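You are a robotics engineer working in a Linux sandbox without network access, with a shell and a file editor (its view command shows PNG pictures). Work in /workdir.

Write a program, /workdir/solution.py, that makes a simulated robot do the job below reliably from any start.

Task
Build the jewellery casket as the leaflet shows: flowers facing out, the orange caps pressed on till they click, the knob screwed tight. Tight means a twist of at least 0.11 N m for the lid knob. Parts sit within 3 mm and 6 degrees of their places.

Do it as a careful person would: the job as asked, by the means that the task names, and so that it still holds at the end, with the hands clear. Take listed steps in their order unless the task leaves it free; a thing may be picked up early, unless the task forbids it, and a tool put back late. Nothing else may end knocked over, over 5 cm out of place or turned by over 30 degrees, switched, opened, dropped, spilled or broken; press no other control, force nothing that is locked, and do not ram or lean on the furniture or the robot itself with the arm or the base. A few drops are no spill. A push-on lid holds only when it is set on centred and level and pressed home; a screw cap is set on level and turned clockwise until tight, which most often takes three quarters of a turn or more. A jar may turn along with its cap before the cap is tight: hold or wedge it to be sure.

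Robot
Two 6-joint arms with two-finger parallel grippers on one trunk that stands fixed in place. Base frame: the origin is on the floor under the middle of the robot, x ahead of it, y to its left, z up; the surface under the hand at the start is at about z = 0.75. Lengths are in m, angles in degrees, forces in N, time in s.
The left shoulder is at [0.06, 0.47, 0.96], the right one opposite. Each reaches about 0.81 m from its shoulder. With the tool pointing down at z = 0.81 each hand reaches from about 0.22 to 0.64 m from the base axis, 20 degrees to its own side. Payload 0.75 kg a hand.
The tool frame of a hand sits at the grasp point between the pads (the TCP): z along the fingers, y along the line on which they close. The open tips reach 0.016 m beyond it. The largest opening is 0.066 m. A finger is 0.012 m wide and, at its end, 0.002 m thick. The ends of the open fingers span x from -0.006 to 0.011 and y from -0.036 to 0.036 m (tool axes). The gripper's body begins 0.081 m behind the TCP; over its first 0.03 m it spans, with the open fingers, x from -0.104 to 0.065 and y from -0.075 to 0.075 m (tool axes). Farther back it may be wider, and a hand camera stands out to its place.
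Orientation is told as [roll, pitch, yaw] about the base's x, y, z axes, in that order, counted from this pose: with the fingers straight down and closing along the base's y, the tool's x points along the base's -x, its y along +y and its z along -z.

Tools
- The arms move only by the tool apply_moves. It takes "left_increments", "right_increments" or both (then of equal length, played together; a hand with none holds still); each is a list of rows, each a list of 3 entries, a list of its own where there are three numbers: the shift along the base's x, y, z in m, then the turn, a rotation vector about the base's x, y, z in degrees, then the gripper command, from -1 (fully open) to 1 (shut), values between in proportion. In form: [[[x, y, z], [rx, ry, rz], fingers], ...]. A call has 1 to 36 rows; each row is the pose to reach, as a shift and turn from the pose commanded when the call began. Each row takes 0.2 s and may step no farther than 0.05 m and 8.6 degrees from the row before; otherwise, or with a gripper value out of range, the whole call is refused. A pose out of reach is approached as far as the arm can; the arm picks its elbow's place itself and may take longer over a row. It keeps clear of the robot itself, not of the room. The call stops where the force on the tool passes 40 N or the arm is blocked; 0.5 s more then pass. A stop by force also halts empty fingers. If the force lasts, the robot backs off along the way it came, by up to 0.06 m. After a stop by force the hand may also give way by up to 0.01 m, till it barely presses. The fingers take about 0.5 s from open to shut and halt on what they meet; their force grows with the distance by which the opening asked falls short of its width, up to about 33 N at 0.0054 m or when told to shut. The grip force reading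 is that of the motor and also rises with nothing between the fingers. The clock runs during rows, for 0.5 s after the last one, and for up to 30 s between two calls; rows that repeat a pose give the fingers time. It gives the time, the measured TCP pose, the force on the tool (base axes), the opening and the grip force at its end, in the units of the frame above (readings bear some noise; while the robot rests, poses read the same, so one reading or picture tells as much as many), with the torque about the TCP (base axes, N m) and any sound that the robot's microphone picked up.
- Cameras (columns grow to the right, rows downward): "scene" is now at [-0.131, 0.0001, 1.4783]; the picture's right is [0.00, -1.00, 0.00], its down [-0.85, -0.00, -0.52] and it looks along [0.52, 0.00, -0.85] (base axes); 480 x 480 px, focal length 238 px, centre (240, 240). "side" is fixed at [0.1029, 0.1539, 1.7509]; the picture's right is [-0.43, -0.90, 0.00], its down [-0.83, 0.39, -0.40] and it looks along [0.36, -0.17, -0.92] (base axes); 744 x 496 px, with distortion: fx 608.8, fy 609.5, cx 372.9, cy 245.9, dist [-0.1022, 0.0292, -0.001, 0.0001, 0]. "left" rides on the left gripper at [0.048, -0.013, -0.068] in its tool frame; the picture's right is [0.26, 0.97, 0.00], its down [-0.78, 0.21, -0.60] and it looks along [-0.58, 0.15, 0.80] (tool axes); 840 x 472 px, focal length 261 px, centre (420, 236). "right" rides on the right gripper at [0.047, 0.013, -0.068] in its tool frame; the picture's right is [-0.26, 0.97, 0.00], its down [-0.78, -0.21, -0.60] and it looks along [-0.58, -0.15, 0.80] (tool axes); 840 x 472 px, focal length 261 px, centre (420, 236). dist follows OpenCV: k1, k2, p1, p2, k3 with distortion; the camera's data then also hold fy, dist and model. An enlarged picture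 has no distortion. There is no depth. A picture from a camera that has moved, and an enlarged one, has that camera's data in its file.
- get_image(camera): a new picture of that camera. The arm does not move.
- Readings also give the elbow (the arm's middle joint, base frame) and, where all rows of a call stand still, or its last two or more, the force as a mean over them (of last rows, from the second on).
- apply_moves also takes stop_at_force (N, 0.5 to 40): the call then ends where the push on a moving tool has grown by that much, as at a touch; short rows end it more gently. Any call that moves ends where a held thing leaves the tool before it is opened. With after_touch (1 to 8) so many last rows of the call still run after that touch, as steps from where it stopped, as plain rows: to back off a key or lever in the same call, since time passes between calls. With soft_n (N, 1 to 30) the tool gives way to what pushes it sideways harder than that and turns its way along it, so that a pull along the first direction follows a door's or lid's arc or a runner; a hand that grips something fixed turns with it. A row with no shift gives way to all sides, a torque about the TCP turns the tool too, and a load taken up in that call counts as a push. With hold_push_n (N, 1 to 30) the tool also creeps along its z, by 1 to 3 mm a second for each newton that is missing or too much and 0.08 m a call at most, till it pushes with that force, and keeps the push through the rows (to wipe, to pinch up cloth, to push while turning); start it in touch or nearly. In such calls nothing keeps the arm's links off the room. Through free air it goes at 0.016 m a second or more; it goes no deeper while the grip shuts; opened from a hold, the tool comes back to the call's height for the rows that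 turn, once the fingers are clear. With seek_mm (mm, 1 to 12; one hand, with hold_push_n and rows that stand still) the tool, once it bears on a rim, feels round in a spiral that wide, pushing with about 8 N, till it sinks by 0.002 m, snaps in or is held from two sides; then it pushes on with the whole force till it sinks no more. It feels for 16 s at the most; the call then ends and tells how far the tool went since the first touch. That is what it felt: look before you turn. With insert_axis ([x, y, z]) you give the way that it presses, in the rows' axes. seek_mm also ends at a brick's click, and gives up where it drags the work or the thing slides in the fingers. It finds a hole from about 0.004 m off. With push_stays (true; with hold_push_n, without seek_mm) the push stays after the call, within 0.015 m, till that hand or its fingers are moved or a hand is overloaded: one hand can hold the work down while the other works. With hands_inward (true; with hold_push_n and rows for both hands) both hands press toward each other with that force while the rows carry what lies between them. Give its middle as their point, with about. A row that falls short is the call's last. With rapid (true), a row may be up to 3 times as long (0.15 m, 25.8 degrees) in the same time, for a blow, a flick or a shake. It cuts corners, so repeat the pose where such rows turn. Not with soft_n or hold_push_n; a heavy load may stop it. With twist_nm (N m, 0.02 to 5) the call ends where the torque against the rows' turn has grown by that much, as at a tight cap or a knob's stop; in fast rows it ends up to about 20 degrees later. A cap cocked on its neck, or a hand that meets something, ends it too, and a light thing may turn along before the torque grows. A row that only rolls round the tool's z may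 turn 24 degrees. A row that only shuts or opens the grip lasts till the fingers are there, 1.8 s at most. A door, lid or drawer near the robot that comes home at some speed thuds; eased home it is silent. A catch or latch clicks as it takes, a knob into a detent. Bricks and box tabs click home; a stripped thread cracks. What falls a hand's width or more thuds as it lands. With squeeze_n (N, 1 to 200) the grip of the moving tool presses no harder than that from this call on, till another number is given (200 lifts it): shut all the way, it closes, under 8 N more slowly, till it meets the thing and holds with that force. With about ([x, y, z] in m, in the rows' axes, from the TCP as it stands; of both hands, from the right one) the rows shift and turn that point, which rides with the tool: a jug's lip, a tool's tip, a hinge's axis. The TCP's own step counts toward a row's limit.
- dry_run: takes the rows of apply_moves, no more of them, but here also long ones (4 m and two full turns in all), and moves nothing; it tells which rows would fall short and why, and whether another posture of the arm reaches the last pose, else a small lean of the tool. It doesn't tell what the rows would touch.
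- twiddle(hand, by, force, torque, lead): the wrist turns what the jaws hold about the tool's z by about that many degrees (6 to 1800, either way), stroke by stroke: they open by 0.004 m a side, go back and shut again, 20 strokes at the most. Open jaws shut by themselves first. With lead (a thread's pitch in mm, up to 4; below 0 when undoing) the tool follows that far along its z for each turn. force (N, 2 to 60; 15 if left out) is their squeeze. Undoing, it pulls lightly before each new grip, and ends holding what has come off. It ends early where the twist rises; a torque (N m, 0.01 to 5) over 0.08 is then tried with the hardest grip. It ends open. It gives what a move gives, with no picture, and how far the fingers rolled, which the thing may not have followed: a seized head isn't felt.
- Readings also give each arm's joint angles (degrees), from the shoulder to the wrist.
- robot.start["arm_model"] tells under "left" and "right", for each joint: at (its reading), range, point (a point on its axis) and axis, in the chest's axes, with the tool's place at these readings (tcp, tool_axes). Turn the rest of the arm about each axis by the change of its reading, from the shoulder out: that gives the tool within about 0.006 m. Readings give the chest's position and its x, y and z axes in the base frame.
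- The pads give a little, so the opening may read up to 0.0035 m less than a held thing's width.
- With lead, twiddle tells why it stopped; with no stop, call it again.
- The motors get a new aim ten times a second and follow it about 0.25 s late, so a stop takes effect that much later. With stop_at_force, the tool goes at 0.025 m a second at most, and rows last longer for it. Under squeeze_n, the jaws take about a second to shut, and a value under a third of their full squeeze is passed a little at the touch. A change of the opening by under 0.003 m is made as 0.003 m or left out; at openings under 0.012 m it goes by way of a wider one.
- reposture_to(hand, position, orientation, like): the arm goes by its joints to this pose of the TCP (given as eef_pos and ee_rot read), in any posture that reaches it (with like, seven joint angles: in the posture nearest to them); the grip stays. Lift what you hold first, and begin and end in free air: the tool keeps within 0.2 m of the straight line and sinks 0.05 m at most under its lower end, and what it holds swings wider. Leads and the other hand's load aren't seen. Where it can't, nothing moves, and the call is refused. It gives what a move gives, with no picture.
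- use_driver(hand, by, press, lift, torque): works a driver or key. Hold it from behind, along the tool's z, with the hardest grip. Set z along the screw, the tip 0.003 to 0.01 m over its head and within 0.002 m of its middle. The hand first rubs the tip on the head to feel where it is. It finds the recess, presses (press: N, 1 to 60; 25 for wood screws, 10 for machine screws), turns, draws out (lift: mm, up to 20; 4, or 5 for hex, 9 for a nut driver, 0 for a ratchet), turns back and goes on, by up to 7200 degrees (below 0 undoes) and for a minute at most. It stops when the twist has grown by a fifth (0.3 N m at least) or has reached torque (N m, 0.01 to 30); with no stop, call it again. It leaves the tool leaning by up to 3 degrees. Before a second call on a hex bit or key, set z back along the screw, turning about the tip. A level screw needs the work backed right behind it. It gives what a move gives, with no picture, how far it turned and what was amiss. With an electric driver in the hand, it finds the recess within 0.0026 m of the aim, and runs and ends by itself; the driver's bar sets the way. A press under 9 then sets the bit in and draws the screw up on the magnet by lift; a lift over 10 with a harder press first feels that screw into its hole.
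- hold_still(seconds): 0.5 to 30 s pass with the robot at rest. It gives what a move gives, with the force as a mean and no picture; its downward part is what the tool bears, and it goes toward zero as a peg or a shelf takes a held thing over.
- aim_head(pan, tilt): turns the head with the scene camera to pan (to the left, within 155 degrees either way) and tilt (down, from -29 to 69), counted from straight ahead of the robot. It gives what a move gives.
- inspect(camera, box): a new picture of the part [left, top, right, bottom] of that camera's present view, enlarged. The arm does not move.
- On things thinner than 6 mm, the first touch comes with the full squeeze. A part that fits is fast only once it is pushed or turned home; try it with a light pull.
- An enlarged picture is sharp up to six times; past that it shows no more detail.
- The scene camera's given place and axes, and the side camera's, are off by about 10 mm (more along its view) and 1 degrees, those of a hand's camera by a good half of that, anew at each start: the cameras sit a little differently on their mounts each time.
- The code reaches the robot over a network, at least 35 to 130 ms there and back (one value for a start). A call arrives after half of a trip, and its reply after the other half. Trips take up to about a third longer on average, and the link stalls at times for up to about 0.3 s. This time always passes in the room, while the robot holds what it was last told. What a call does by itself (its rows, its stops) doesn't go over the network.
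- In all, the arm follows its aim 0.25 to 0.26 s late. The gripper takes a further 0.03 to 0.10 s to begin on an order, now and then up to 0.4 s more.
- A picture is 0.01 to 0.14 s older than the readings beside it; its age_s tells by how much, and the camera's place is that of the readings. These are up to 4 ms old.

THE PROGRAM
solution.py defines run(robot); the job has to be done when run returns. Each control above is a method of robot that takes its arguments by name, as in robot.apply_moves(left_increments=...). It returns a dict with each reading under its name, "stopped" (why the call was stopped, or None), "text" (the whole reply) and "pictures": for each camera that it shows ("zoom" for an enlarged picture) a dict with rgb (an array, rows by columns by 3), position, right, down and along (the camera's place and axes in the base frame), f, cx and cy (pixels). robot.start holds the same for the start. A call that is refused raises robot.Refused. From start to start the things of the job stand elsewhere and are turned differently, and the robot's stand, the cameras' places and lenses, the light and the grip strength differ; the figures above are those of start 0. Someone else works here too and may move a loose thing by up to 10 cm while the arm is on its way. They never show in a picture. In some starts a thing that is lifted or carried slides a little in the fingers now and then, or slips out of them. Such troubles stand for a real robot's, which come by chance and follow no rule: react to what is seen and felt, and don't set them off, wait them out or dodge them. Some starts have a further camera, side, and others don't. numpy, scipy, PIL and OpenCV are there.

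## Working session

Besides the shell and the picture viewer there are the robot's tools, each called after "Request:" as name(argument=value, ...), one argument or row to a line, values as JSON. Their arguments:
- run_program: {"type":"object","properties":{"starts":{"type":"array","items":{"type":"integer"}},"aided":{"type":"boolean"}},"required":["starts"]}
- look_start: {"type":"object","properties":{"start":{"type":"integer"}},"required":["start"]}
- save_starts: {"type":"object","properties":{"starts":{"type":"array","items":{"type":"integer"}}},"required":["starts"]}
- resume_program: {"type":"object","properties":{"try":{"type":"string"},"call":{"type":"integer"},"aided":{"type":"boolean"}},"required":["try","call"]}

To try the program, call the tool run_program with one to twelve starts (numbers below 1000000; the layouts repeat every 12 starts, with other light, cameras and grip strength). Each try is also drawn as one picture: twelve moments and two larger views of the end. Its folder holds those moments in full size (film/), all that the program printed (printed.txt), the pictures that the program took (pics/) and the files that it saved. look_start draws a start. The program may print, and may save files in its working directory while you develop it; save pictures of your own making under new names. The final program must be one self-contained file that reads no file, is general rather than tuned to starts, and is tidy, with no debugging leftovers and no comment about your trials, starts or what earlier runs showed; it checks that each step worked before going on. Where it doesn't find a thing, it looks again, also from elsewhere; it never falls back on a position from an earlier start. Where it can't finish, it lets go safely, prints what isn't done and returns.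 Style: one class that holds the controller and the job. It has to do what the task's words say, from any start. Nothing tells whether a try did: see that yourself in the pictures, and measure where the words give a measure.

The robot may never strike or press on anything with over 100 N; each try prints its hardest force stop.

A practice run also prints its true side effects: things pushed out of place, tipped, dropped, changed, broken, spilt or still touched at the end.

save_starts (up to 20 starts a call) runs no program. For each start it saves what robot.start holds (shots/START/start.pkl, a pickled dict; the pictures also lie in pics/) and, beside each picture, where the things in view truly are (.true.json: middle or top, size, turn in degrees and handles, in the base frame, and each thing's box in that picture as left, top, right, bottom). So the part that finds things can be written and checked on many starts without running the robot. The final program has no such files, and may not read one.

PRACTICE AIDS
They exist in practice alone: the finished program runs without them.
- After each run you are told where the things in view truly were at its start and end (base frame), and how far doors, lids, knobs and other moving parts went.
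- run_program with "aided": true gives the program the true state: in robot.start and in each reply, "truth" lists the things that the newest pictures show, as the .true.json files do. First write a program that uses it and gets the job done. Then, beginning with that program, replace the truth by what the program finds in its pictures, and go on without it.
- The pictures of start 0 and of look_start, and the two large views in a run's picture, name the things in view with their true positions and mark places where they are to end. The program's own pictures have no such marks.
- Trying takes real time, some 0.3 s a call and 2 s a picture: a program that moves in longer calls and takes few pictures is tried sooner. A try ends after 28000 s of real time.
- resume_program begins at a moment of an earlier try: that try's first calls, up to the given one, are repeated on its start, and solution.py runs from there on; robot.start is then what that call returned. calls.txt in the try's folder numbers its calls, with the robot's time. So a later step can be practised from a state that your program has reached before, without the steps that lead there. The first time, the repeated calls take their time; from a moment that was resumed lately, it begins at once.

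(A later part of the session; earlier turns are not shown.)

```bash
cd /workdir/dev; sed -n 1,480p src/d_job.py
```

```text
class Unfinished(Exception):
    """The job cannot be carried on."""


class Setback(Exception):
    """A step did not work and has to be tried anew."""


class CasketBuilder:
    """Holds what is believed about the arms and the parts, moves the arms and does the job.

    The arms' readings are a few degrees off, so a Kalman filter keeps the board's place (x, y, z, yaw), the frame's play
    in its jig (x, y, yaw) and both arms' joint offsets, and corrects them with every picture from a hand.
    """

    def __init__(self, robot):
        self.robot, self.rng, self.heard, self.astray = robot, np.random.default_rng(0), '', True
        self.belief = np.r_[480.0, 100, 758, np.zeros(16)]
        self.cov = np.diag(np.r_[12, 12, 3, 1.5, 0.5, 0.5, 0.3, [1.5, 1.5, 1.5, 2.5, 2.5, 3] * 2] ** 2)
        self.arms = [Bag(name=name, side=side, shoulder=pose((60, 470 * side, 960)), slots=np.arange(6) + first, opening=OPEN,
                         trim=np.zeros((3, 6)), aim=None, load=None, leg=None, seen=np.zeros(6))
                     for name, side, first in (('left', 1, 7), ('right', -1, 13))]
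        self.read(robot.start)
        for arm in self.arms:
            arm.mount = inv(arm.shoulder @ chain(arm.q)[6]) @ self.as_view(robot.start['pictures'][arm.name]).T
        self.things = [Bag(kind=KINDS[name], T=pose((x, y, 0)), seat=None, sure=True) for name, x, y in RACKS]
        self.decoys, self.outlook = [], None

    # What is believed

    def read(self, reply):
        for arm in self.arms:
            turn = Rotation.from_euler('xyz', reply[arm.name + '_ee_rot'], degrees=True).as_rotvec(degrees=True)
            arm.q = solve(inv(arm.shoulder) @ pose(np.array(reply[arm.name + '_eef_pos']) * 1000, turn) @ DOWN)[0]
            arm.gap = reply[arm.name + '_finger_gap'] * 1000
        self.heard += str(reply.get('heard', ''))
        return reply

    def base(self, arm):
        return inv(pose(self.belief[:3], self.belief[3] * Z)) @ arm.shoulder

    def joints(self, arm):
        return arm.q + self.belief[arm.slots]

    def tool(self, arm):
        return self.base(arm) @ chain(self.joints(arm))[6]

    def frame(self):
        return pose((*self.belief[4:6], 0), self.belief[6] * Z)

    def place(self, thing):
        """A thing's pose; its T counts from the tool that holds it, from the frame once it is fitted, else from the board."""
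        for arm in self.arms:
            if arm.load is thing:
                return self.tool(arm) @ thing.T
        return thing.T if thing.seat is None else self.frame() @ thing.T

    def solids(self, things):
        return [s for thing in things for s in moved(thing.kind.solids, self.place(thing))]

    def resting(self, but=None):
        return [thing for thing in self.things if thing is not but and all(arm.load is not thing for arm in self.arms)]

    def scenery(self, but=None):
        return BOARD + moved(FRAME, self.frame()) + self.solids(self.resting(but))

    def landmarks(self, but=None):
        """The solids of the resting things whose places are known to a millimetre, and those of the others."""
        known, unsure = [], []
        for thing in self.resting():
            (known if thing is not but and thing.sure and (thing.kind.style == 'plate' or thing.seat is not None) else unsure).append(thing)
        return [Bag(**{**vars(s), 'doubt': 1.0}) for s in self.solids(known)], self.solids(unsure)

    def loose(self, kind):
        return [thing for thing in self.resting() if thing.kind is kind and thing.seat is None]

    def free_seats(self, kind):
        return [S for S in kind.seats if not any(t.kind is kind and t.seat is not None and np.allclose(t.seat[:3, 3], S[:3, 3]) for t in self.things)]

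    def host(self, kind):
        return next((thing for thing in self.things if thing.kind.name == kind.host), None)

    def target(self, kind, seat):
        """Where a seat truly is, as the part that it is on has some play."""
        host = self.host(kind)
        if host is None:
            return self.frame() @ seat
        point = np.r_[seat[:2, 3], max(seat[2, 3], CROSS + 10)]
        return self.frame() @ pose((carry(host.T @ inv(host.seat), point) - point) * [1, 1, 0]) @ seat

    # Looking

    @staticmethod
    def as_view(picture):
        image = picture['rgb'].astype(np.float32)
        right, along = unit(np.array([picture['right'], picture['along']], float))
        T = axes(np.array(picture['position']) * 1000, unit(right - along * (right @ along)), along)
        return Bag(image=image, size=np.array(image.shape[1::-1]), f=picture['f'], c=np.array([picture['cx'], picture['cy']]) - 0.5,
                   T=T, up=T[2, :3], gradients={}, hand=[], fingers=[], whole=None)

    def picture(self, camera, region=None):
        reply = self.robot.get_image(camera=camera) if region is None else self.robot.inspect(camera=camera, box=region)
        view = self.as_view(reply['pictures'][camera if region is None else 'zoom'])
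        view.camera = camera
        return view

    def fit(self, view, solids, T, cov, others, enough=0.5, tries=3, spacing=6):
        """The best of a few fits of a body expected at T (camera's axes), or the first that finds enough of its edges."""
        best = None
        for _ in range(tries):
            found = fit(view, solids, T, cov, others, self.rng, spacing)
            best = found if best is None or found.share > best.share else best
            if best.share >= enough:
                break
        return best

    def overview(self):
        """An enlarged picture of the whole board from the head, with the camera's pose fitted to the board."""
        self.read(self.robot.aim_head(pan=float(np.degrees(np.arctan2(self.belief[1], self.belief[0] + 90))), tilt=52))
        wide, scenery = self.picture('scene'), self.scenery()
        if self.astray:
            self.belief[:4] = self.find_board(wide, scenery)
        site = pose(self.belief[:3], self.belief[3] * Z)
        uv = project(wide, carry(inv(wide.T) @ site, list(product((-230, 160), (-450, 450), (0,)))))
        size = min(np.ptp(uv, axis=0).max(), wide.size.min() - 1)
        corner = np.clip((uv.min(0) + uv.max(0) - size) / 2, 0, wide.size - size - 1)
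        view = self.picture('scene', [int(v) for v in (*corner, *(corner.astype(int) + int(size)))])
        T = inv(view.T) @ site
        balance(view, moved(scenery, T))
        found = self.fit(view, scenery, T, spread(12, 1.5) + spread(5, 0.7, inv(T)), [], spacing=4)
        if found.share < 0.25:
            self.lose_board()
        self.outlook, view.T, view.whole = view.T @ found.T, inv(found.T), wide
        return view

    def glance(self, arm, point):
        """An enlarged picture from the head of the arm's work at the point, with the camera's pose fitted to the scenery, or None."""
        wide = self.picture('scene')
        head, wide.T, wide.gain = wide.T, inv(self.outlook) @ wide.T, 1
        view, T = self.enlarge(wide, point, 0), inv(wide.T)
        limb = moved(arm_solids(self.joints(arm), arm.gap, arm.mount[:3, 3]), self.base(arm))
        rough, unsure = self.landmarks()
        fixed, others = BOARD + moved(FRAME, self.frame()) + rough, moved(unsure + limb + self.solids([arm.load]), T)
        balance(view, moved(fixed, T) + others)
        found = self.fit(view, fixed, T, spread(6, 0.3, pose(point)), others, 0.6, spacing=4)
        if found.share < 0.4 or found.count < 80:
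            return None
        self.outlook, view.T, view.fingers = head @ found.T, inv(found.T), moved(limb, found.T)
        return view

    def find_board(self, view, scenery):
        """The board's x, y, z and yaw at which its colours agree best with the picture's."""
        T = inv(view.T) @ pose(self.belief[:3])
        pixels = lattice(view, 2)
        depth, which, _, colour = cast(view, moved(scenery, T), pixels)
        keep = (which > 0) | ((which == 0) & (self.rng.random(len(which)) < 0.25))
        points = carry(inv(T), rays(view, pixels[keep]) * depth[keep, None])
        wanted = (colour[keep] - colour[keep].mean(0)) @ OPPONENT.T
        colours = cv2.GaussianBlur(view.image @ OPPONENT.T, (0, 0), 1.2)

        def agreement(site):
            uv = project(view, carry(inv(view.T) @ pose(site[:3], site[3] * Z), points))
            seen = colours[tuple(np.clip(uv.round().astype(int), 0, view.size - 1).T[::-1])]
            return (seen * wanted).sum() / np.linalg.norm(seen - seen.mean(0))

        best = max(product(range(340, 660, 12), range(-200, 340, 12), (758,), range(-20, 21, 10)), key=agreement)
        return max((best + np.array(step) for step in product(range(-12, 13, 4), range(-12, 13, 4), (0,), range(-8, 9, 2))), key=agreement)

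    def lose_board(self):
        self.astray = True
        self.cov[:4, :4] += np.diag([12, 12, 2, 1.5]) ** 2 * (self.cov[0, 0] < 100)
        raise Setback('the board is not where it was')

    def find_mount(self, arm):
        """Finds where the camera sits on the hand from the outline of the fingers. Tells whether it did."""
        view = self.picture(arm.name)
        view.image, view.up = np.minimum(view.image.max(2, keepdims=True), 140).repeat(3, 2), np.zeros(3)
        fingers, T = finger_solids(arm.gap), inv(arm.mount)
        cov = spread((4, 4, 8), 0.4, arm.mount)
        for _ in range(4):
            found = self.fit(view, fingers[:4], T, cov, moved(fingers[4:], T), 0.8)
            T, cov = found.T, spread((2, 2, 4), 0.3, arm.mount)
        if found.share > 0.55:
            arm.mount = inv(T)
        return found.share > 0.55

    def register(self, view, arm, solids, others, origin, slack=0):
        """Fits solids that stand at origin() to a hand's picture and, if they are found, corrects the belief. Gives the fit.

        slack is how far the board may have been pushed.
        """
        prior, doubt = self.belief.copy(), self.cov + np.diag(np.r_[1, 1, 0, 0.12, np.zeros(15)] * slack) ** 2

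        def expected(belief):
            self.belief = belief
            T = inv(self.tool(arm) @ arm.mount) @ origin()
            self.belief = prior
            return T

        T = expected(prior)
        H = np.array([twist(inv(T) @ expected(prior + step)) for step in np.eye(len(prior)) * 0.01]).T * 100
        cov = H @ doubt @ H.T + spread(0.05, 0.02)
        found = self.fit(view, solids, T, cov, moved(others, T @ inv(origin())) + view.hand, 0.45)
        found.taken = found.share > 0.45 and found.count > 60 if slack else found.share > 0.3 and found.count > 14
        if found.taken:
            gain, belief = doubt @ H.T @ inv(cov), prior
            for _ in range(3):
                belief = prior + gain @ (twist(inv(expected(belief)) @ found.T) + H @ (belief - prior))
            self.belief, self.cov = belief, doubt - gain @ (cov - found.cov) @ gain.T
        return found

    def look(self, arm, but=None, close=False):
        """A picture from a hand, by which the belief is corrected; close: for work on the frame, which may have shifted."""
        self.read(self.robot.hold_still(seconds=0.5))
        view = self.picture(arm.name)
        travelled = min(np.abs(arm.q - arm.seen).max() / 25, 1)
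        self.cov[arm.slots, arm.slots] += np.array([0.08, 0.08, 0.1, 0.22, 0.22, 0.22]) ** 2 * (0.08 + travelled)
        arm.seen = arm.q
        T = inv(self.tool(arm) @ arm.mount)
        view.up, view.fingers = T[:3, 2], moved(finger_solids(arm.gap), inv(arm.mount))
        view.hand = view.fingers + (moved(self.solids([arm.load]), T) if arm.load else [])
        fixed, (rough, unsure) = BOARD + moved(FRAME, self.frame()), self.landmarks(but)
        balance(view, moved(fixed + rough + unsure, T) + view.hand)
        for slack in (0, 8):
            found = self.register(view, arm, fixed + rough, unsure, lambda: np.eye(4), slack)
            if found.taken:
                break
        if found.share < 0.22 and len(found.marks.points) > 200:
            self.lose_board()
        if close:
            self.cov[4:7, 4:7] += np.diag([0.4, 0.4, 0.2]) ** 2
            self.register(view, arm, FRAME, BOARD + rough + unsure, self.frame)
        view.T, view.located = self.tool(arm) @ arm.mount, found.taken
        return view

    def enlarge(self, view, point, radius):
        """An enlarged part of a view, taken while its camera has not moved, that shows the ball about the point."""
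        whole, point = view.whole or view, carry(inv(view.T), point)
        half = whole.size / whole.size[1] * np.clip(radius * whole.f / max(point[2], 1), whole.size[1] / 10, whole.size[1] / 2 - 1)
        corner = np.clip(project(whole, point) - half, 0, whole.size - 2 * half - 1)
        zoom = self.picture(view.camera, [int(v) for v in (*corner, *(corner + 2 * half))])
        return Bag(**{**vars(view), 'image': zoom.image * view.gain, 'size': zoom.size, 'f': zoom.f, 'c': zoom.c, 'gradients': {}})

    def measure(self, view, thing, *spreads, share=0.45):
        """Corrects a thing's pose within the first of some growing spreads that explains the picture. Gives the fit, or None."""
        T, best = inv(view.T) @ self.place(thing), Bag(share=-1)
        others = moved(self.scenery(thing)[1:], inv(view.T)) + (view.fingers if any(arm.load is thing for arm in self.arms) else view.hand)
        for cov in spreads:
            if best.share < 0.72:
                found = self.fit(view, thing.kind.solids, T, cov, others, 0.65, spacing=3)
                best = found if found.share > best.share + 0.08 else best
        if best.share < share or best.count < 10:
            return None
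        thing.T = thing.T @ inv(T) @ best.T
        return best

    # Finding

    @staticmethod
    def middle(thing):
        return carry(thing.T, Z * thing.kind.height / 2)

    @staticmethod
    def ground(view, pixels, height):
        """Where the pixels' rays are so high over the board or, beside it, over the table."""
        ray = rays(view, pixels) @ view.T[:3, :3].T
        on = [view.T[:3, 3] + ray * ((height + z - view.T[2, 3]) / np.minimum(ray[:, 2:], -1e-3)) for z in (0, TABLE)]
        return on[0] if (np.abs(on[0].mean(0)[:2] - [-45, 0]) < [158, 373]).all() else on[1]

    def sight(self, view, kind, but=None):
        """Rough poses of the loose caps, knobs or lids in a view that are not yet known, the likeliest first."""
        taken = cover(view, moved(self.solids(self.resting(but)) + SURROUNDINGS[1:2], inv(view.T)) + view.hand, 1)
        found = []
        for hull in patches(tinted(view.image, kind.tint) & ~taken, 2):
            points = self.ground(view, hull, 15 if kind.style == 'lid' else kind.height / 2)
            (x, y), sides, yaw = cv2.minAreaRect(np.float32(points[:, :2]))
            if kind.style == 'lid':
                T, size = pose((x, y, 10), Z * (yaw + 90 * (sides[0] > sides[1]))), np.prod(sides) / (143 * 93)
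            else:
                T = pose((x, y, points[0, 2] - kind.height / 2))
                size = cv2.contourArea(hull) / cover(view, moved(kind.solids, inv(view.T) @ T)).sum().clip(1)
            if -228 < x < 200 and abs(y) < 480 and 0.3 < size < 2.4:
                found.append((abs(np.log(size)) + 0.5 * (T[2, 3] < 0), T))
        return [T for _, T in sorted(found, key=lambda pair: pair[0])]

    def sight_plate(self, view, kind):
        """The pose, upright, leaning or lying, of a plate that fills a patch of its colours which nothing known explains."""
        def coloured(image):
            return cv2.morphologyEx(np.uint8(tinted(image, kind.tint) | tinted(image, WOOD_TINT)), cv2.MORPH_CLOSE, np.ones((3, 3))) > 0

        camera, centre, others = inv(view.T), pose(-Z * kind.height / 2), moved(self.scenery(), inv(view.T)) + view.hand
        seen = coloured(view.image[1::2, 1::2])
        _, which, _, expected = cast(view, others, lattice(view, 2))
        evidence = np.pad(np.where(seen, ~coloured(expected.reshape(*seen.shape, 3)), -1.0 * (which.reshape(seen.shape) < 1)), 1)
        ys, zs = np.linspace(8 - kind.half, kind.half - 8, 6), np.linspace(7, kind.height - 7, 3)
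        inside = list(product((0,), ys, zs))
        around = [*product((0,), ys, (-9, kind.height + 9)), *product((0,), (-kind.half - 9, kind.half + 9), zs)]
        places = np.array([*product(range(-230, 171, 8), range(-430, 431, 8), (0,)), *product(range(-48, 49, 8), range(-72, 73, 8), (RIM,))])
        guesses = []
        for roll, yaw in product((-45, 0, 45, 90), range(0, 180, 10)):
            T = grounded(kind, pose(turn=Z * yaw) @ pose(turn=Y * roll) @ centre)
            uv = project(view, carry(camera, places)[:, None] + carry(T, inside + around) @ view.T[:3, :3])
            votes = evidence[tuple(np.clip(uv // 2 + 1, 0, view.size // 2 + 1).astype(int).T[::-1])]
            scores = votes[:len(inside)].mean(0) - 0.5 * votes[len(inside):].mean(0)
            guesses.append((scores.max(), roll, pose(places[scores.argmax()]) @ T))
        fits = []
        for _, rolled in groupby(guesses, lambda guess: guess[1]):
            score, roll, guess = max(rolled, key=lambda guess: guess[0])
            if score > 0.3:
                zoom = self.enlarge(view, carry(guess, -centre[:3, 3]), kind.half + 25)
                cov = spread((5, 5, 1.5), (2, 2, 6), inv(guess) @ pose(carry(guess, -centre[:3, 3])))
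                cov += spread(0, (0, 12 if roll % 90 else 1, 0), inv(centre))
                for T in (guess, guess @ about(-centre[:3, 3], 180 * (Z if kind.painted else X))):
                    fits.append(self.fit(zoom, kind.solids, camera @ T, cov, others[1:], 0.8, spacing=4))
        return [view.T @ found.T for found in sorted(fits, key=lambda found: -found.share)[:1] if found.share > 0.55]

    def gather(self, view, kind):
        """Adds what a view shows of the missing parts of a kind."""
        missing = len(self.free_seats(kind)) - len(self.loose(kind))
        poses = (self.sight_plate if kind.style == 'plate' else self.sight)(view, kind) if missing else []
        poses = [T for T in poses if all(np.linalg.norm(T[:2, 3] - decoy[:2]) > 15 for decoy in self.decoys)]
        self.things += [Bag(kind=kind, T=T, seat=None, sure=False) for T in poses[:missing]]
        for thing in self.loose(kind):
            if kind.style == 'lid':
                self.measure(view, thing, spread((4, 4, 3), (4, 4, 3)), share=0.3)
                self.face_lid(view, thing)
            elif kind.style == 'plate':
                if not thing.sure and thing.T[2, 2] > 0.99 and abs(thing.T[2, 3]) < 5:
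                    thing.T, thing.sure = axes(self.middle(thing) * [1, 1, 0], unit(thing.T[:3, 0] * [1, 1, 0]), Z), True
                if kind.painted:
                    self.face_panel(view, thing)

    def survey(self):
        """Looks from the head for the loose parts, and finds the board and calibrates the hands if that is due."""
        for arm in self.arms:
            self.park(arm)
        view = self.overview()
        self.things = [thing for thing in self.things if thing.kind.style == 'plate' or thing.seat is not None]
        for kind in sorted(KINDS.values(), key=lambda kind: ('lid', 'barrel', 'plate').index(kind.style)):
            self.gather(view, kind)
        for arm in self.arms * self.astray:
            if not any(self.watch(arm, (-20, 70 * arm.side, 20), distance) and self.find_mount(arm) and self.look(arm).located
                       for distance in (190, 150, 170)):
                raise Setback(f'the {arm.name} hand is not calibrated')
        self.astray = False

    def search(self, kind):
        """Looks for a missing part from the head, and then with the hands from place to place."""
        self.survey()
        for y, x in product((-330, -120, 120, 330), (-120, 80)):
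            arm = self.arms[int(self.belief[1] + y < 0)]
            if not self.loose(kind) and self.watch(arm, (x, y, 0), 170):
                self.gather(self.look(arm), kind)
        if not self.loose(kind):
            if not self.decoys:
                raise Unfinished(f'a {kind.name} is nowhere to be seen')
            self.decoys = []
            raise Setback(f'a {kind.name} is not found')

    def lose(self, thing):
        """Forgets a thing that is not where it was believed to be."""
        self.things = [other for other in self.things if other is not thing]
        if not thing.sure and thing.seat is None:
            self.decoys.append(thing.T[:3, 3])
        raise Setback(f'the {thing.kind.name} is not where it was')

    @staticmethod
    def face_lid(view, thing):
        """Turns the lid's pose by half a turn if the pink petals are on its other side."""
        petals = np.array([(-11 + x, y + side, 5) for x in (-5, 0, 5) for y in (-36, 44) for side in (-2, 2)])
        pink = [(sample(view, carry(inv(view.T) @ thing.T, petals * [s, s, 1])) @ [1, -2, 1]).mean() for s in (1, -1)]
        if pink[1] > pink[0]:
            thing.T = thing.T @ pose(turn=180 * Z)

    def face_panel(self, view, thing):
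        """Turns a panel's pose by half a turn if its flowers are seen to be on its other side."""
        kind, T = thing.kind, inv(view.T) @ thing.T
        points = carry(T, list(product((0,), np.linspace(-0.8, 0.8, 15) * kind.half, np.linspace(0.2, 0.8, 5) * kind.height)))
        uv = project(view, points)
        _, which, face, _ = cast(view, moved(kind.solids, T) + moved(self.scenery(thing), inv(view.T)) + view.hand, uv)
        shown = (which == 0) & (face < 3) & (face != 1) & ((uv > 0) & (uv < view.size)).all(1)
        paint, wood = (tinted(sample(view, points)[None], tint)[0][shown].sum() for tint in (kind.tint, WOOD_TINT))
        if (wood > 10 + 4 * paint) if T[:3, 0] @ T[:3, 3] > 0 else (paint > 10 + wood / 2):
            thing.T = thing.T @ pose(turn=180 * Z)

    def orient(self, view, thing):
        """Finds how a cap or the knob lies from an enlarged view. Tells whether it is there; it is sure if one of its ends was seen."""
        kind, middle, camera = thing.kind, self.middle(thing), inv(view.T)
        others, sightline = moved(self.scenery(thing), camera) + view.hand, along(middle, unit(view.T[:3, 3] - middle))
        ring = np.array([(np.cos(a), np.sin(a), 0) for a in np.arange(24) * np.pi / 12])

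        def attempt(axis, depth, turn):
            T = along(middle, axis) @ pose(-Z * kind.height / 2)
            cov = spread((1.5, 1.5, depth), 0, inv(T) @ sightline) + spread(0, (turn, turn, 0.1), pose(Z * kind.height / 2))
            found = self.fit(view, kind.solids, camera @ T, cov, others, 0.8, 2, 4)
            found.facing = -unit(carry(found.T, Z * kind.height / 2)) @ found.T[:3, 2]
            end = Z * kind.height * (found.facing > 0)
            inner, outer = (np.median(sample(view, carry(found.T, ring * r + end)).max(1)) for r in (0.6 * kind.bore, 0.8 * kind.rim))
            found.share -= 0.3 * (abs(found.facing) > 0.45 and (inner < 0.75 * outer) != (found.facing < 0))
            return found

        best = attempt(thing.T[:3, 2], 1.2, 2)
        around = [(sightline @ pose(turn=Z * yaw) @ pose(turn=Y * tilt))[:3, 2]
                  for tilt, step in ((0, 360), (25, 60), (50, 36), (75, 30)) for yaw in range(0, 360, step)]
        for axis, end in product([Z, *around], (1, -1)):
            if best.share < 0.85:
                best = max(best, attempt(axis * end, 4, 9), key=lambda found: found.share)
        if best.share < 0.6:
            return False
        T, plain = view.T @ best.T, abs(best.facing) > 0.45
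        axis = T[:3, 2] * (1 if plain else np.sign(T[:3, 2] @ thing.T[:3, 2]))
        thing.sure = plain or (thing.sure and axis @ thing.T[:3, 2] > 0.9)
        thing.T = along(carry(T, Z * kind.height / 2), Z if axis[2] > 0.985 else axis) @ pose(-Z * kind.height / 2)
        return True

    def locate(self, arm, thing):
        """Looks for a loose thing from the hand, near where it is believed to be."""
        view, kind = self.look(arm, thing), thing.kind
        if kind.style == 'barrel':
            near = sorted(self.sight(view, kind, thing), key=lambda T: np.linalg.norm(T[:2, 3] - self.middle(thing)[:2]))
            if near:
                thing.T = pose((near[0][:3, 3] - self.middle(thing)) * [1, 1, 0]) @ thing.T
            found = near and self.orient(self.enlarge(view, self.middle(thing), 1.3 * kind.width), thing)
        elif kind.style == 'lid':
            found = self.measure(view, thing, spread((4, 4, 3), (4, 4, 2)))
            self.face_lid(view, thing)
        else:
            found = self.measure(view, thing, spread((2, 3, 0.3), (0.1, 1, 1.5)) if thing.sure else spread(3, 3, pose(Z * kind.height / 2)))
        if not found:
            self.lose(thing)

    # Moving

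    def play(self, arm, path, opening=None, push=None, free=True, **options):
        """Leads the joints along a path, allowing for their sag and friction; push adds to the angles asked for."""
        arm.opening = arm.opening if opening is None else min(opening, OPEN)
        at, side, run, aims = self.joints(arm), np.zeros(6, int), np.zeros(6), []
        for k, q in enumerate(path):
            way = np.sign(q - at).astype(int)
            goes = (np.abs(q - at) > 0.03 + 0.15 * FRICTION) | ((way == side) & (way != 0))
            run = np.where(goes, np.abs(q - at) + run * (way == side), run)
            at, side = np.where(goes, q, at), np.where(goes, way, side)
            bent = sag(at)
            asked = at - self.belief[arm.slots] - bent + (FRICTION + 0.47 * np.abs(bent)) * side + arm.trim[side, range(6)]
            aims += between(aims[-1] if aims else arm.aim, arm.shoulder @ chain(asked + (0 if push is None else push[k]))[6], 48, 8.4)
        for first in range(0, len(aims), 36):
            rows = [[((T[:3, 3] - arm.aim[:3, 3]) / 1000).tolist(), twist(T @ inv(arm.aim))[3:].tolist(), 1 - 2 * arm.opening / OPEN]
                    for T in aims[first:first + 36]]
            reply = self.read(self.robot.apply_moves(**{arm.name + '_increments': rows}, **options))
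            arm.aim = aims[first + len(rows) - 1]
            if reply['stopped']:
                self.restart(arm, chain(arm.q)[6])
                self.check_grip(arm)
                return reply
        if free:
            arm.trim[side, range(6)] += 0.15 * np.clip(at - self.joints(arm), -0.5, 0.5) * (run > 0.1)
        return reply

    def restart(self, arm, T):
        """Sends the arm to a pose from its shoulder, as it reads, so that it is known what the arm was last asked for."""
        arm.aim = arm.shoulder @ T
        turn = Rotation.from_matrix((arm.aim @ DOWN)[:3, :3]).as_euler('xyz', degrees=True)
        self.read(self.robot.reposture_to(hand=arm.name, position=(arm.aim[:3, 3] / 1000).tolist(), orientation=turn.tolist()))

    def angles(self, arm, T):
        return solve(inv(self.base(arm)) @ T)[0]

    def strain(self, arm, tools):
        return strain(inv(self.base(arm)) @ tools, self.belief[arm.slots])

    def move(self, arm, T, speed=12, hold=1, **more):
        """Moves the tool straight to T, by about speed mm a row."""
        start = self.tool(arm)
        count = steps(start, T, speed, 3.5)
        shares = list(ease(np.arange(1, count + 1) / count)) + [1] * hold
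        return self.play(arm, [self.angles(arm, blend(start, T, s)) for s in shares], **more)

    def settle(self, arm, T, within=1.0, tries=3, **more):
        """Moves the tool to T and corrects until the readings put the fingertips within so many mm of it."""
        for _ in range(tries):
```

```bash
cd /workdir/dev; sed -n 481,800p src/d_job.py
```

```text
            self.move(arm, T, **more)
            tips = [(x, 0, 16) for x in (-40, 40)]
            if np.abs((carry(self.tool(arm), tips) - carry(T, tips)) * [1, 1, 0.6]).max() < within:
                break

    def bulk(self, arm, opening):
        balls = hand_balls(opening, arm.mount[:3, 3])
        return np.vstack([balls, carry_balls(arm.load.T, arm.load.kind.balls)]) if arm.load else balls

    def travel(self, arm, goal, opening=None):
        """Swings the arm to the joint angles goal, raising its shoulder on the way as far as is needed to keep clear."""
        start, base = self.joints(arm), self.base(arm)
        balls, solids = self.bulk(arm, max(arm.gap, opening or 0)), self.scenery() + SURROUNDINGS
        t = np.linspace(0, 1, 41)
        best = None
        for lift in (0, 4, 8, 13, 19, 26):
            path = start + np.outer(ease(t * 1.4 - 0.2) if lift else t, goal - start)
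            path[:, 1] -= lift * ease(t * 4) * ease(4 - t * 4)
            poses = [base @ chain(q)[6] for q in path]
            room = np.array([clearance(carry_balls(T, balls), solids) for T in poses])
            spare = (room - np.minimum(np.minimum(room[0] + 100 * t, room[-1] + 100 * (1 - t)) - 3, 25)).min()
            if best is None or spare > best[0]:
                best = spare, path, poses
            if spare > 0:
                break
        _, path, poses = best
        strides = np.abs([twist(inv(a) @ b) for a, b in zip(poses, poses[1:])]).reshape(-1, 2, 3)
        clock = np.r_[0, np.maximum((np.linalg.norm(strides, axis=2) / [28, 6]).max(1), np.abs(np.diff(path, axis=0)).max(1) / 9).cumsum()]
        count = int(np.ceil(clock[-1])) + 3
        pace = np.minimum(np.minimum(np.arange(1, count + 1) / 2, np.arange(count, 0, -1) / 3.5), 1).cumsum()
        rows = np.array([np.interp(pace / pace[-1] * clock[-1], clock, column) for column in path.T]).T
        if self.play(arm, [*rows, goal], opening)['stopped']:
            raise Setback(f'the {arm.name} arm is blocked')

    def park(self, arm):
        rest = np.array([25 * arm.side, -35, 125, 0, 85, 0])
        if arm.aim is None:
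            self.restart(arm, chain(rest)[6])
        elif np.abs(self.joints(arm) - rest).max() > 8:
            self.travel(arm, rest)

    def visit(self, arm, T, opening=None):
        """Brings the tool to T from wherever it is, with the other arm out of the way."""
        self.park(self.arms[arm.side > 0])
        self.travel(arm, self.angles(arm, T), opening)

    def grip(self, arm, opening):
        arm.opening = min(opening, OPEN)
        self.read(self.robot.apply_moves(**{arm.name + '_increments': [[[0, 0, 0], [0, 0, 0], 1 - 2 * arm.opening / OPEN]] * 2}))

    def easiest(self, arm, tools, costs, balls, room, but=None):
        """The index of the tool pose that suits the arm best and leaves so much room round the balls, or None."""
        costs, solids = costs + self.strain(arm, tools), self.scenery(but) + SURROUNDINGS
        return next((k for k in np.argsort(costs) if np.isfinite(costs[k]) and clearance(carry_balls(tools[k], balls), solids) > room), None)

    def watch(self, arm, point, distance, way=Z):
        """Brings the hand to where its camera sees the point, if possible along the way or against it. Tells whether it could."""
        tools = np.array([pinch(point, 0, yaw, lean) @ pose((-15, 0, 16 - distance)) for yaw in range(0, 360, 20) for lean in range(-30, 61, 10)])
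        k = self.easiest(arm, tools, 12 * (1 - np.abs(unit(point - (tools @ arm.mount)[:, :3, 3]) @ way)), self.bulk(arm, OPEN), 18)
        if k is not None:
            self.visit(arm, tools[k], OPEN)
        return k is not None

    # Planning

    def grip_costs(self, arm, kind):
        """What speaks against each grip of a part, the more if the hand's camera cannot see a plate's near end or would touch it."""
        if kind.style != 'plate':
            return kind.costs
        view = Bag(f=261, c=np.array([420, 236]), up=Z)
        ends = [carry(inv(G @ arm.mount), [(0, np.sign(G[1, 0]) * kind.half, z) for z in (0, kind.height)]) for G in kind.grips]
        uv = project(view, np.vstack(ends))
        hidden = (uv[:, 1] < 12) | (cast(view, moved(finger_solids(5), inv(arm.mount)), uv + [0, 10])[1] >= 0)
        camera = hand_balls(OPEN, arm.mount[:3, 3])[:1]
        touching = [clearance(carry_balls(G, camera), kind.solids) < 2 for G in kind.grips]
        return np.where(touching, np.inf, kind.costs + hidden.reshape(-1, 2) @ [2.5, 0.7])

    def spots(self, thing):
        """Poses on the board in which the thing could be set down to be taken up anew."""
        kind, solids = thing.kind, self.scenery(thing)[1:]
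        tilts = [(0, 0, 0), *kind.tilts] if kind.style == 'barrel' or self.place(thing)[2, 2] < 0.9 else [(0, 0, 0)]
        turned = [grounded(kind, pose(turn=Z * yaw) @ pose(turn=tilt) @ pose(-Z * kind.height / 2)) for tilt in tilts for yaw in range(0, 360, 30)]
        poses = [pose((x, y, 0)) @ T for x in (-165, -135, -105) for y in range(-270, 151, 35) for T in turned]
        return [T for T in poses if carry(T, kind.corners)[:, 0].min() > -195 and clearance(carry_balls(T, kind.balls), solids) > 14]

    def stances(self, kind, poses, seated):
        """All ways in which an arm can hold a part at the poses and on its way down to them, as far as its reach and the table allow."""
        big = hand_balls(OPEN, self.arms[0].mount[:3, 3])
        big = big[big[:, 3] > 14]
        upward = np.einsum('pi,gij->pgj', poses[:, 2], kind.grips)
        askew = np.r_[0.75 if kind.style == 'plate' else 0.3, [0.2] * (len(poses) - 1)]
        at, grip = np.nonzero((upward[..., 2] < -0.45) & (np.abs(upward[..., 1]) < askew[:, None]))
        clear = (upward[at, grip, :3] @ big[:, :3].T + upward[at, grip, 3:] - big[:, 3]).min(1) > TABLE
        at, grip = at[clear], grip[clear]
        tools = poses[at] @ kind.grips[grip]
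        raised = lifted(tools, 30)
        for k in np.flatnonzero(seated[at] & (kind.style == 'plate')):
            G = kind.grips[grip[k]]
            raised[k] = poses[at[k]] @ slanted(kind, np.sign(G[1, 0]), RIM + 10, SLANT) @ G
        cost = np.array([self.strain(arm, tools) + self.strain(arm, raised) + self.grip_costs(arm, kind)[grip] for arm in self.arms]) / 2
        arm, k = np.nonzero(np.isfinite(cost))
        return Bag(arm=arm, at=at[k], tool=tools[k], cost=cost[arm, k], hold=2 * kind.classes[grip[k]] + arm)

    def plan(self, thing, seat, spots=()):
        """The next leg on a thing's best way to its seat, if need be over spots where it is put down and taken anew.

        A plate may be let go a little above its seat, to slide the rest of the way.
        """
        kind = thing.kind
        turns = (0, 180) if kind.style == 'plate' and not kind.painted else (0,)
        goals = [(seat @ pose(turn=Z * turn), drop) for turn in turns for drop in ((0, 5, 10) if kind.style == 'plate' else (0,))]
        poses = np.array([thing.T] + [lifted(self.target(kind, S), drop) for S, drop in goals] + list(spots))
        tolls = np.r_[np.inf, [drop / 3 for _, drop in goals], [3] * len(spots)]
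        is_goal = (np.arange(len(poses)) > 0) & (np.arange(len(poses)) <= len(goals))
        ways = self.stances(kind, poses, is_goal)
        solids = moved(BOARD[:1] + SURROUNDINGS[:1], pose(-4 * Z)) + self.scenery(thing)[1:] + SURROUNDINGS[1:]
        balls = [{size: np.vstack([hand_balls(size + more, arm.mount[:3, 3]) for more in (0, 14)]) for size in (kind.width, kind.height)}
                 for arm in self.arms]
        checked = set()
        while True:
            value = np.where(is_goal, 0, np.inf)
            for _ in range(4 if len(spots) else 1):
                arrive = ways.cost + (value + tolls)[ways.at]
                leave = ways.cost + least(ways.hold, arrive, 2 * len(kind.grips))[ways.hold]
                value = np.where(is_goal, 0, least(ways.at, leave, len(poses)))
            if not np.isfinite(value[0]):
                return None
            route, here = [], 0
            while not is_goal[here] and len(route) < 8:
                route.append(np.where(ways.at == here, leave, np.inf).argmin())
                route.append(np.where(ways.hold == ways.hold[route[-1]], arrive, np.inf).argmin())
                here = ways.at[route[-1]]
            if checked.issuperset(route):
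                grip, stop = inv(thing.T) @ ways.tool[route[0]], ways.at[route[1]]
                S, drop = goals[stop - 1] if is_goal[stop] else (None, 0)
                to = ways.tool[route[1]] @ inv(grip)
                return Bag(thing=thing, arm=self.arms[ways.arm[route[0]]], grip=grip, to=to, drop=drop, cost=value[0],
                           girth=girth(kind, grip), seat=None if S is None else S @ inv(poses[stop]) @ to)
            for k in set(route) - checked:
                size = girth(kind, inv(poses[ways.at[k]]) @ ways.tool[k])
                room = clearance(carry_balls(ways.tool[k], balls[ways.arm[k]][size]), solids)
                ways.cost[k] += np.inf if room < 1.5 else (max(6 - room, 0) / 3) ** 2
                checked.add(k)

    def best_leg(self, kind, seat):
        legs = [leg for leg in (self.plan(thing, seat) for thing in self.loose(kind)) if leg]
        if min([leg.cost for leg in legs], default=np.inf) > 5:
            legs = [leg for leg in (self.plan(thing, seat, self.spots(thing)) for thing in self.loose(kind)) if leg]
        return min(legs, key=lambda leg: leg.cost, default=None)

    # Handling

    @staticmethod
    def holds(arm, size):
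        return max(size - 5.5, 1.5) < arm.gap < size + 3

    def over(self, thing, T):
        """The tool's pose T raised until the fingers are well above the thing."""
        top = carry(self.place(thing), thing.kind.corners)[:, 2].max()
        return lifted(T, max(45, top + 27 - carry(T, (3, 0, 16.5))[2]))

    def raise_load(self, arm):
        """Lifts the held thing straight up, out of the frame if it is in it."""
        corners = carry(self.place(arm.load), arm.load.kind.corners)
        inside = (np.abs(corners.mean(0)[:2]) < [65, 90]).all()
        self.move(arm, lifted(self.tool(arm), max(28, inside * (RIM + 35 - corners[:, 2].min()))), speed=7, free=False)
        self.check_grip(arm)

    def pick(self, leg):
        """Takes a thing up, unless it turns out to lie otherwise than the leg was planned for. Tells whether it did."""
        arm, thing, kind, planned = leg.arm, leg.thing, leg.thing.kind, leg.thing.T
        standing = kind.style == 'plate' and thing.sure

        def shift():
            return self.middle(thing) - carry(planned, Z * kind.height / 2)

        def grip():
            return (pose(shift()) @ planned if kind.style == 'barrel' else thing.T) @ leg.grip

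        self.visit(arm, self.over(thing, grip()), OPEN)
        self.locate(arm, thing)
        if kind.style == 'barrel' and not thing.sure:
            if self.watch(arm, self.middle(thing), 70, thing.T[:3, 2]):
                self.locate(arm, thing)
            return False
        if np.linalg.norm(shift()) > 8 or (planned * thing.T).sum(0)[2 if kind.style == 'barrel' else 0:3].min() < 0.99:
            return False
        self.move(arm, lifted(grip(), 24), opening=leg.girth + 24)
        if not self.measure(self.look(arm, thing), thing, spread((1, 1, 0.6), (0.2, 0.5, 0.5) if standing or kind.style == 'barrel' else 1)):
            self.lose(thing)
        self.move(arm, lifted(grip(), 8), opening=leg.girth + 14)
        self.settle(arm, grip(), speed=4)
        self.grip(arm, SHUT)
        arm.load, arm.leg, thing.T = thing, leg, inv(self.tool(arm)) @ thing.T
        self.check_grip(arm)
        thing.T = leg.held = squared(kind, thing.T)
        self.raise_load(arm)
        return True

    def release(self, arm, seat=None):
        thing = arm.load
        T = self.place(thing)
        thing.T, thing.seat, thing.sure, thing.arm, arm.load = T if seat is None else inv(self.frame()) @ T, seat, seat is None, arm, None
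        self.grip(arm, arm.leg.girth + 14)
        self.move(arm, self.over(thing, self.tool(arm)), speed=10)

    def check_grip(self, arm):
        """Raises a setback if the load is gone; one that slips out right over its seat may have fallen into it."""
        thing = arm.load
        if thing is None or self.holds(arm, arm.leg.girth):
            return
        seat = arm.leg.seat
        if seat is not None and np.linalg.norm((self.place(thing) - self.frame() @ seat)[:2, 3]) < 6:
            self.release(arm, seat)
            raise Setback(f'the {thing.kind.name} has slipped')
        self.release(arm)
        self.lose(thing)

    def see_load(self, arm, close=False):
        """Looks how the held thing lies in the fingers and, if close, where its seat is. Tells whether the thing was seen.

        The hand sees a plate edge on, so it takes the head's view to tell how that has slid.
        """
        view, thing, kind = self.look(arm, close=close), arm.load, arm.load.kind
        self.check_grip(arm)
        if close and kind.host:
            self.measure(view, self.host(kind), spread((0.5, 0.7, 0.2), (0.2, 1, 0.3)))
        middle, cant = carry(self.place(thing), Z * kind.height / 2), 0.4 if kind.style == 'plate' else 2
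        slides = [spread((shift, 0.2, shift), (cant, turn, cant), inv(thing.T) @ PADS) for shift, turn in ((1, 2.5), (4, 10), (8, 25))]
        if kind.style == 'barrel':
            view = self.enlarge(view, middle, 1.2 * kind.width)
        outside = self.glance(arm, middle) if kind.style == 'plate' else None
        found = outside and self.measure(outside, thing, *[cov + spread(0.5, 0.2) for cov in slides], share=0.55)
        thing.T = squared(kind, thing.T)
        return bool(self.measure(view, thing, *([found.cov + slides[0] / 16] if found else slides)) or found)

    def check_load(self, arm):
        name = arm.load.kind.name
        if not self.see_load(arm, True):
            raise Setback(f'the {name} is not seen in the hand')
        slide = twist(inv(PADS) @ arm.load.T @ inv(arm.leg.held) @ PADS)
        if np.linalg.norm(slide[:3]) > 8 or np.linalg.norm(slide[3:]) > 15:
            raise Setback(f'the {name} has slid too far in the fingers')

    def steer(self, arm, T, **more):
        """Moves the held thing to T."""
        return self.move(arm, T @ inv(arm.load.T), **more)

    def sway(self, arm, T, step, force):
        """Aims the held thing at T and works the step's point to and fro along its ways, about its pivot if it has one."""
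        q = self.angles(arm, T @ inv(arm.load.T))
        poses, local = chain(q), inv(self.base(arm)) @ T
        lever = levers(poses, carry(local, step.point)) - (0 if step.pivot is None else levers(poses, carry(local, step.pivot)))
        phase, path = np.arange(1, 10) * np.pi / 3, np.tile(q, (11, 1))
        for way, swings in zip(step.ways, (np.sin(phase), np.cos(phase))):
            torque = lever @ local[:3, :3] @ way
            give = torque / STIFFNESS * [1, 0, 0, 1, 1, 1]
            stroke = 0.4 + force * (0.3 + np.radians(torque / STIFFNESS @ torque))
            path[:9] += np.outer(swings * np.minimum(np.linspace(3, 0.4, 9), 1), give * stroke / np.radians(give @ torque))
        self.play(arm, path, free=False)

    def lower(self, arm, T, step, stride=2.0, patience=3):
        """Lowers the held thing to T, watching the step's point, in strides too short to press hard. Tells whether it got there."""
        stalls = 0
        for _ in range(40):
            left = carry(self.place(arm.load), step.point)[2] - carry(T, step.point)[2]
            self.check_grip(arm)
            if left < 0.7 or stalls > patience:
                return left < 0.7
            aim = lifted(T, max(left - (2.0 if stalls else stride), -0.3))
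            if stalls:
                self.sway(arm, aim, step, 1.1 * stalls)
            else:
                self.steer(arm, aim, speed=3, hold=3, free=False)
            gained = left - carry(self.place(arm.load), step.point)[2] + carry(T, step.point)[2]
            stalls = 0 if gained > 0.4 * min(left, 2.0 if stalls else stride) else stalls + 1
        return False

    def line_up(self, arm, T, points, height, within):
        """Brings the held thing down to so high over T, with the points on it within so much (its x and y) of their places."""
        for k in range(5):
            miss = (carry(self.place(arm.load), points) - carry(T, points)) @ T[:3, :3]
            over = miss[:, 2].min()
            if (np.abs(miss[:, :2]) < np.add(within, 0.1 * k)).all() and over < height + 2.2:
                return
            self.steer(arm, lifted(T, height + max(over - height - 3, 0) / 2), speed=4, hold=3)

    def enter(self, arm, seat, mouth, within, *steps):
        """Leads the held thing into an opening that it meets at the pose mouth, and on by the steps; all count from the seat."""
        kind, points = arm.load.kind, [step.point for step in steps]
        for attempt in range(6):
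            self.steer(arm, lifted(self.target(kind, seat) @ mouth, 7), speed=5)
            self.check_load(arm)
            T = self.target(kind, seat) @ pose(self.rng.normal(0, 0.1 * attempt, 3) * [1, 1, 0])
            self.line_up(arm, T @ mouth, points, 2, within)
            if all(self.lower(arm, T @ step.T, step) for step in steps):
                self.check_load(arm)
                if (carry(self.place(arm.load), points) - carry(T @ steps[-1].T, points))[:, 2].max() < 2.5:
                    return
            self.steer(arm, lifted(self.place(arm.load), 12), speed=5, free=False)
        raise Setback(f'the {kind.name} does not go in')

    def set_down(self, arm, T):
        """Puts the held thing down on the board."""
        thing = arm.load
        self.visit(arm, lifted(T, 30) @ inv(thing.T))
        self.see_load(arm)
        self.steer(arm, lifted(T, 7), speed=8)
        self.steer(arm, lifted(T, 3), hold=3)
        self.lower(arm, lifted(T, -14), stage(np.eye(4)), 4, 0)
        self.move(arm, self.tool(arm), free=False)
        self.release(arm)
        if thing.kind.style == 'barrel':
            middle, axis = self.middle(thing), thing.T[:3, 2]
            thing.T = grounded(thing.kind, along(middle, Z if axis[2] > 0.9 else unit(axis * [1, 1, 0])) @ pose(-Z * thing.kind.height / 2))
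        else:
            thing.T, thing.sure = pose((thing.T - T)[:3, 3] * [1, 1, 0]) @ T, T[2, 2] > 0.9

    def withdraw(self, arm):
        """Takes a hand straight up from its work, and puts down what it holds."""
```

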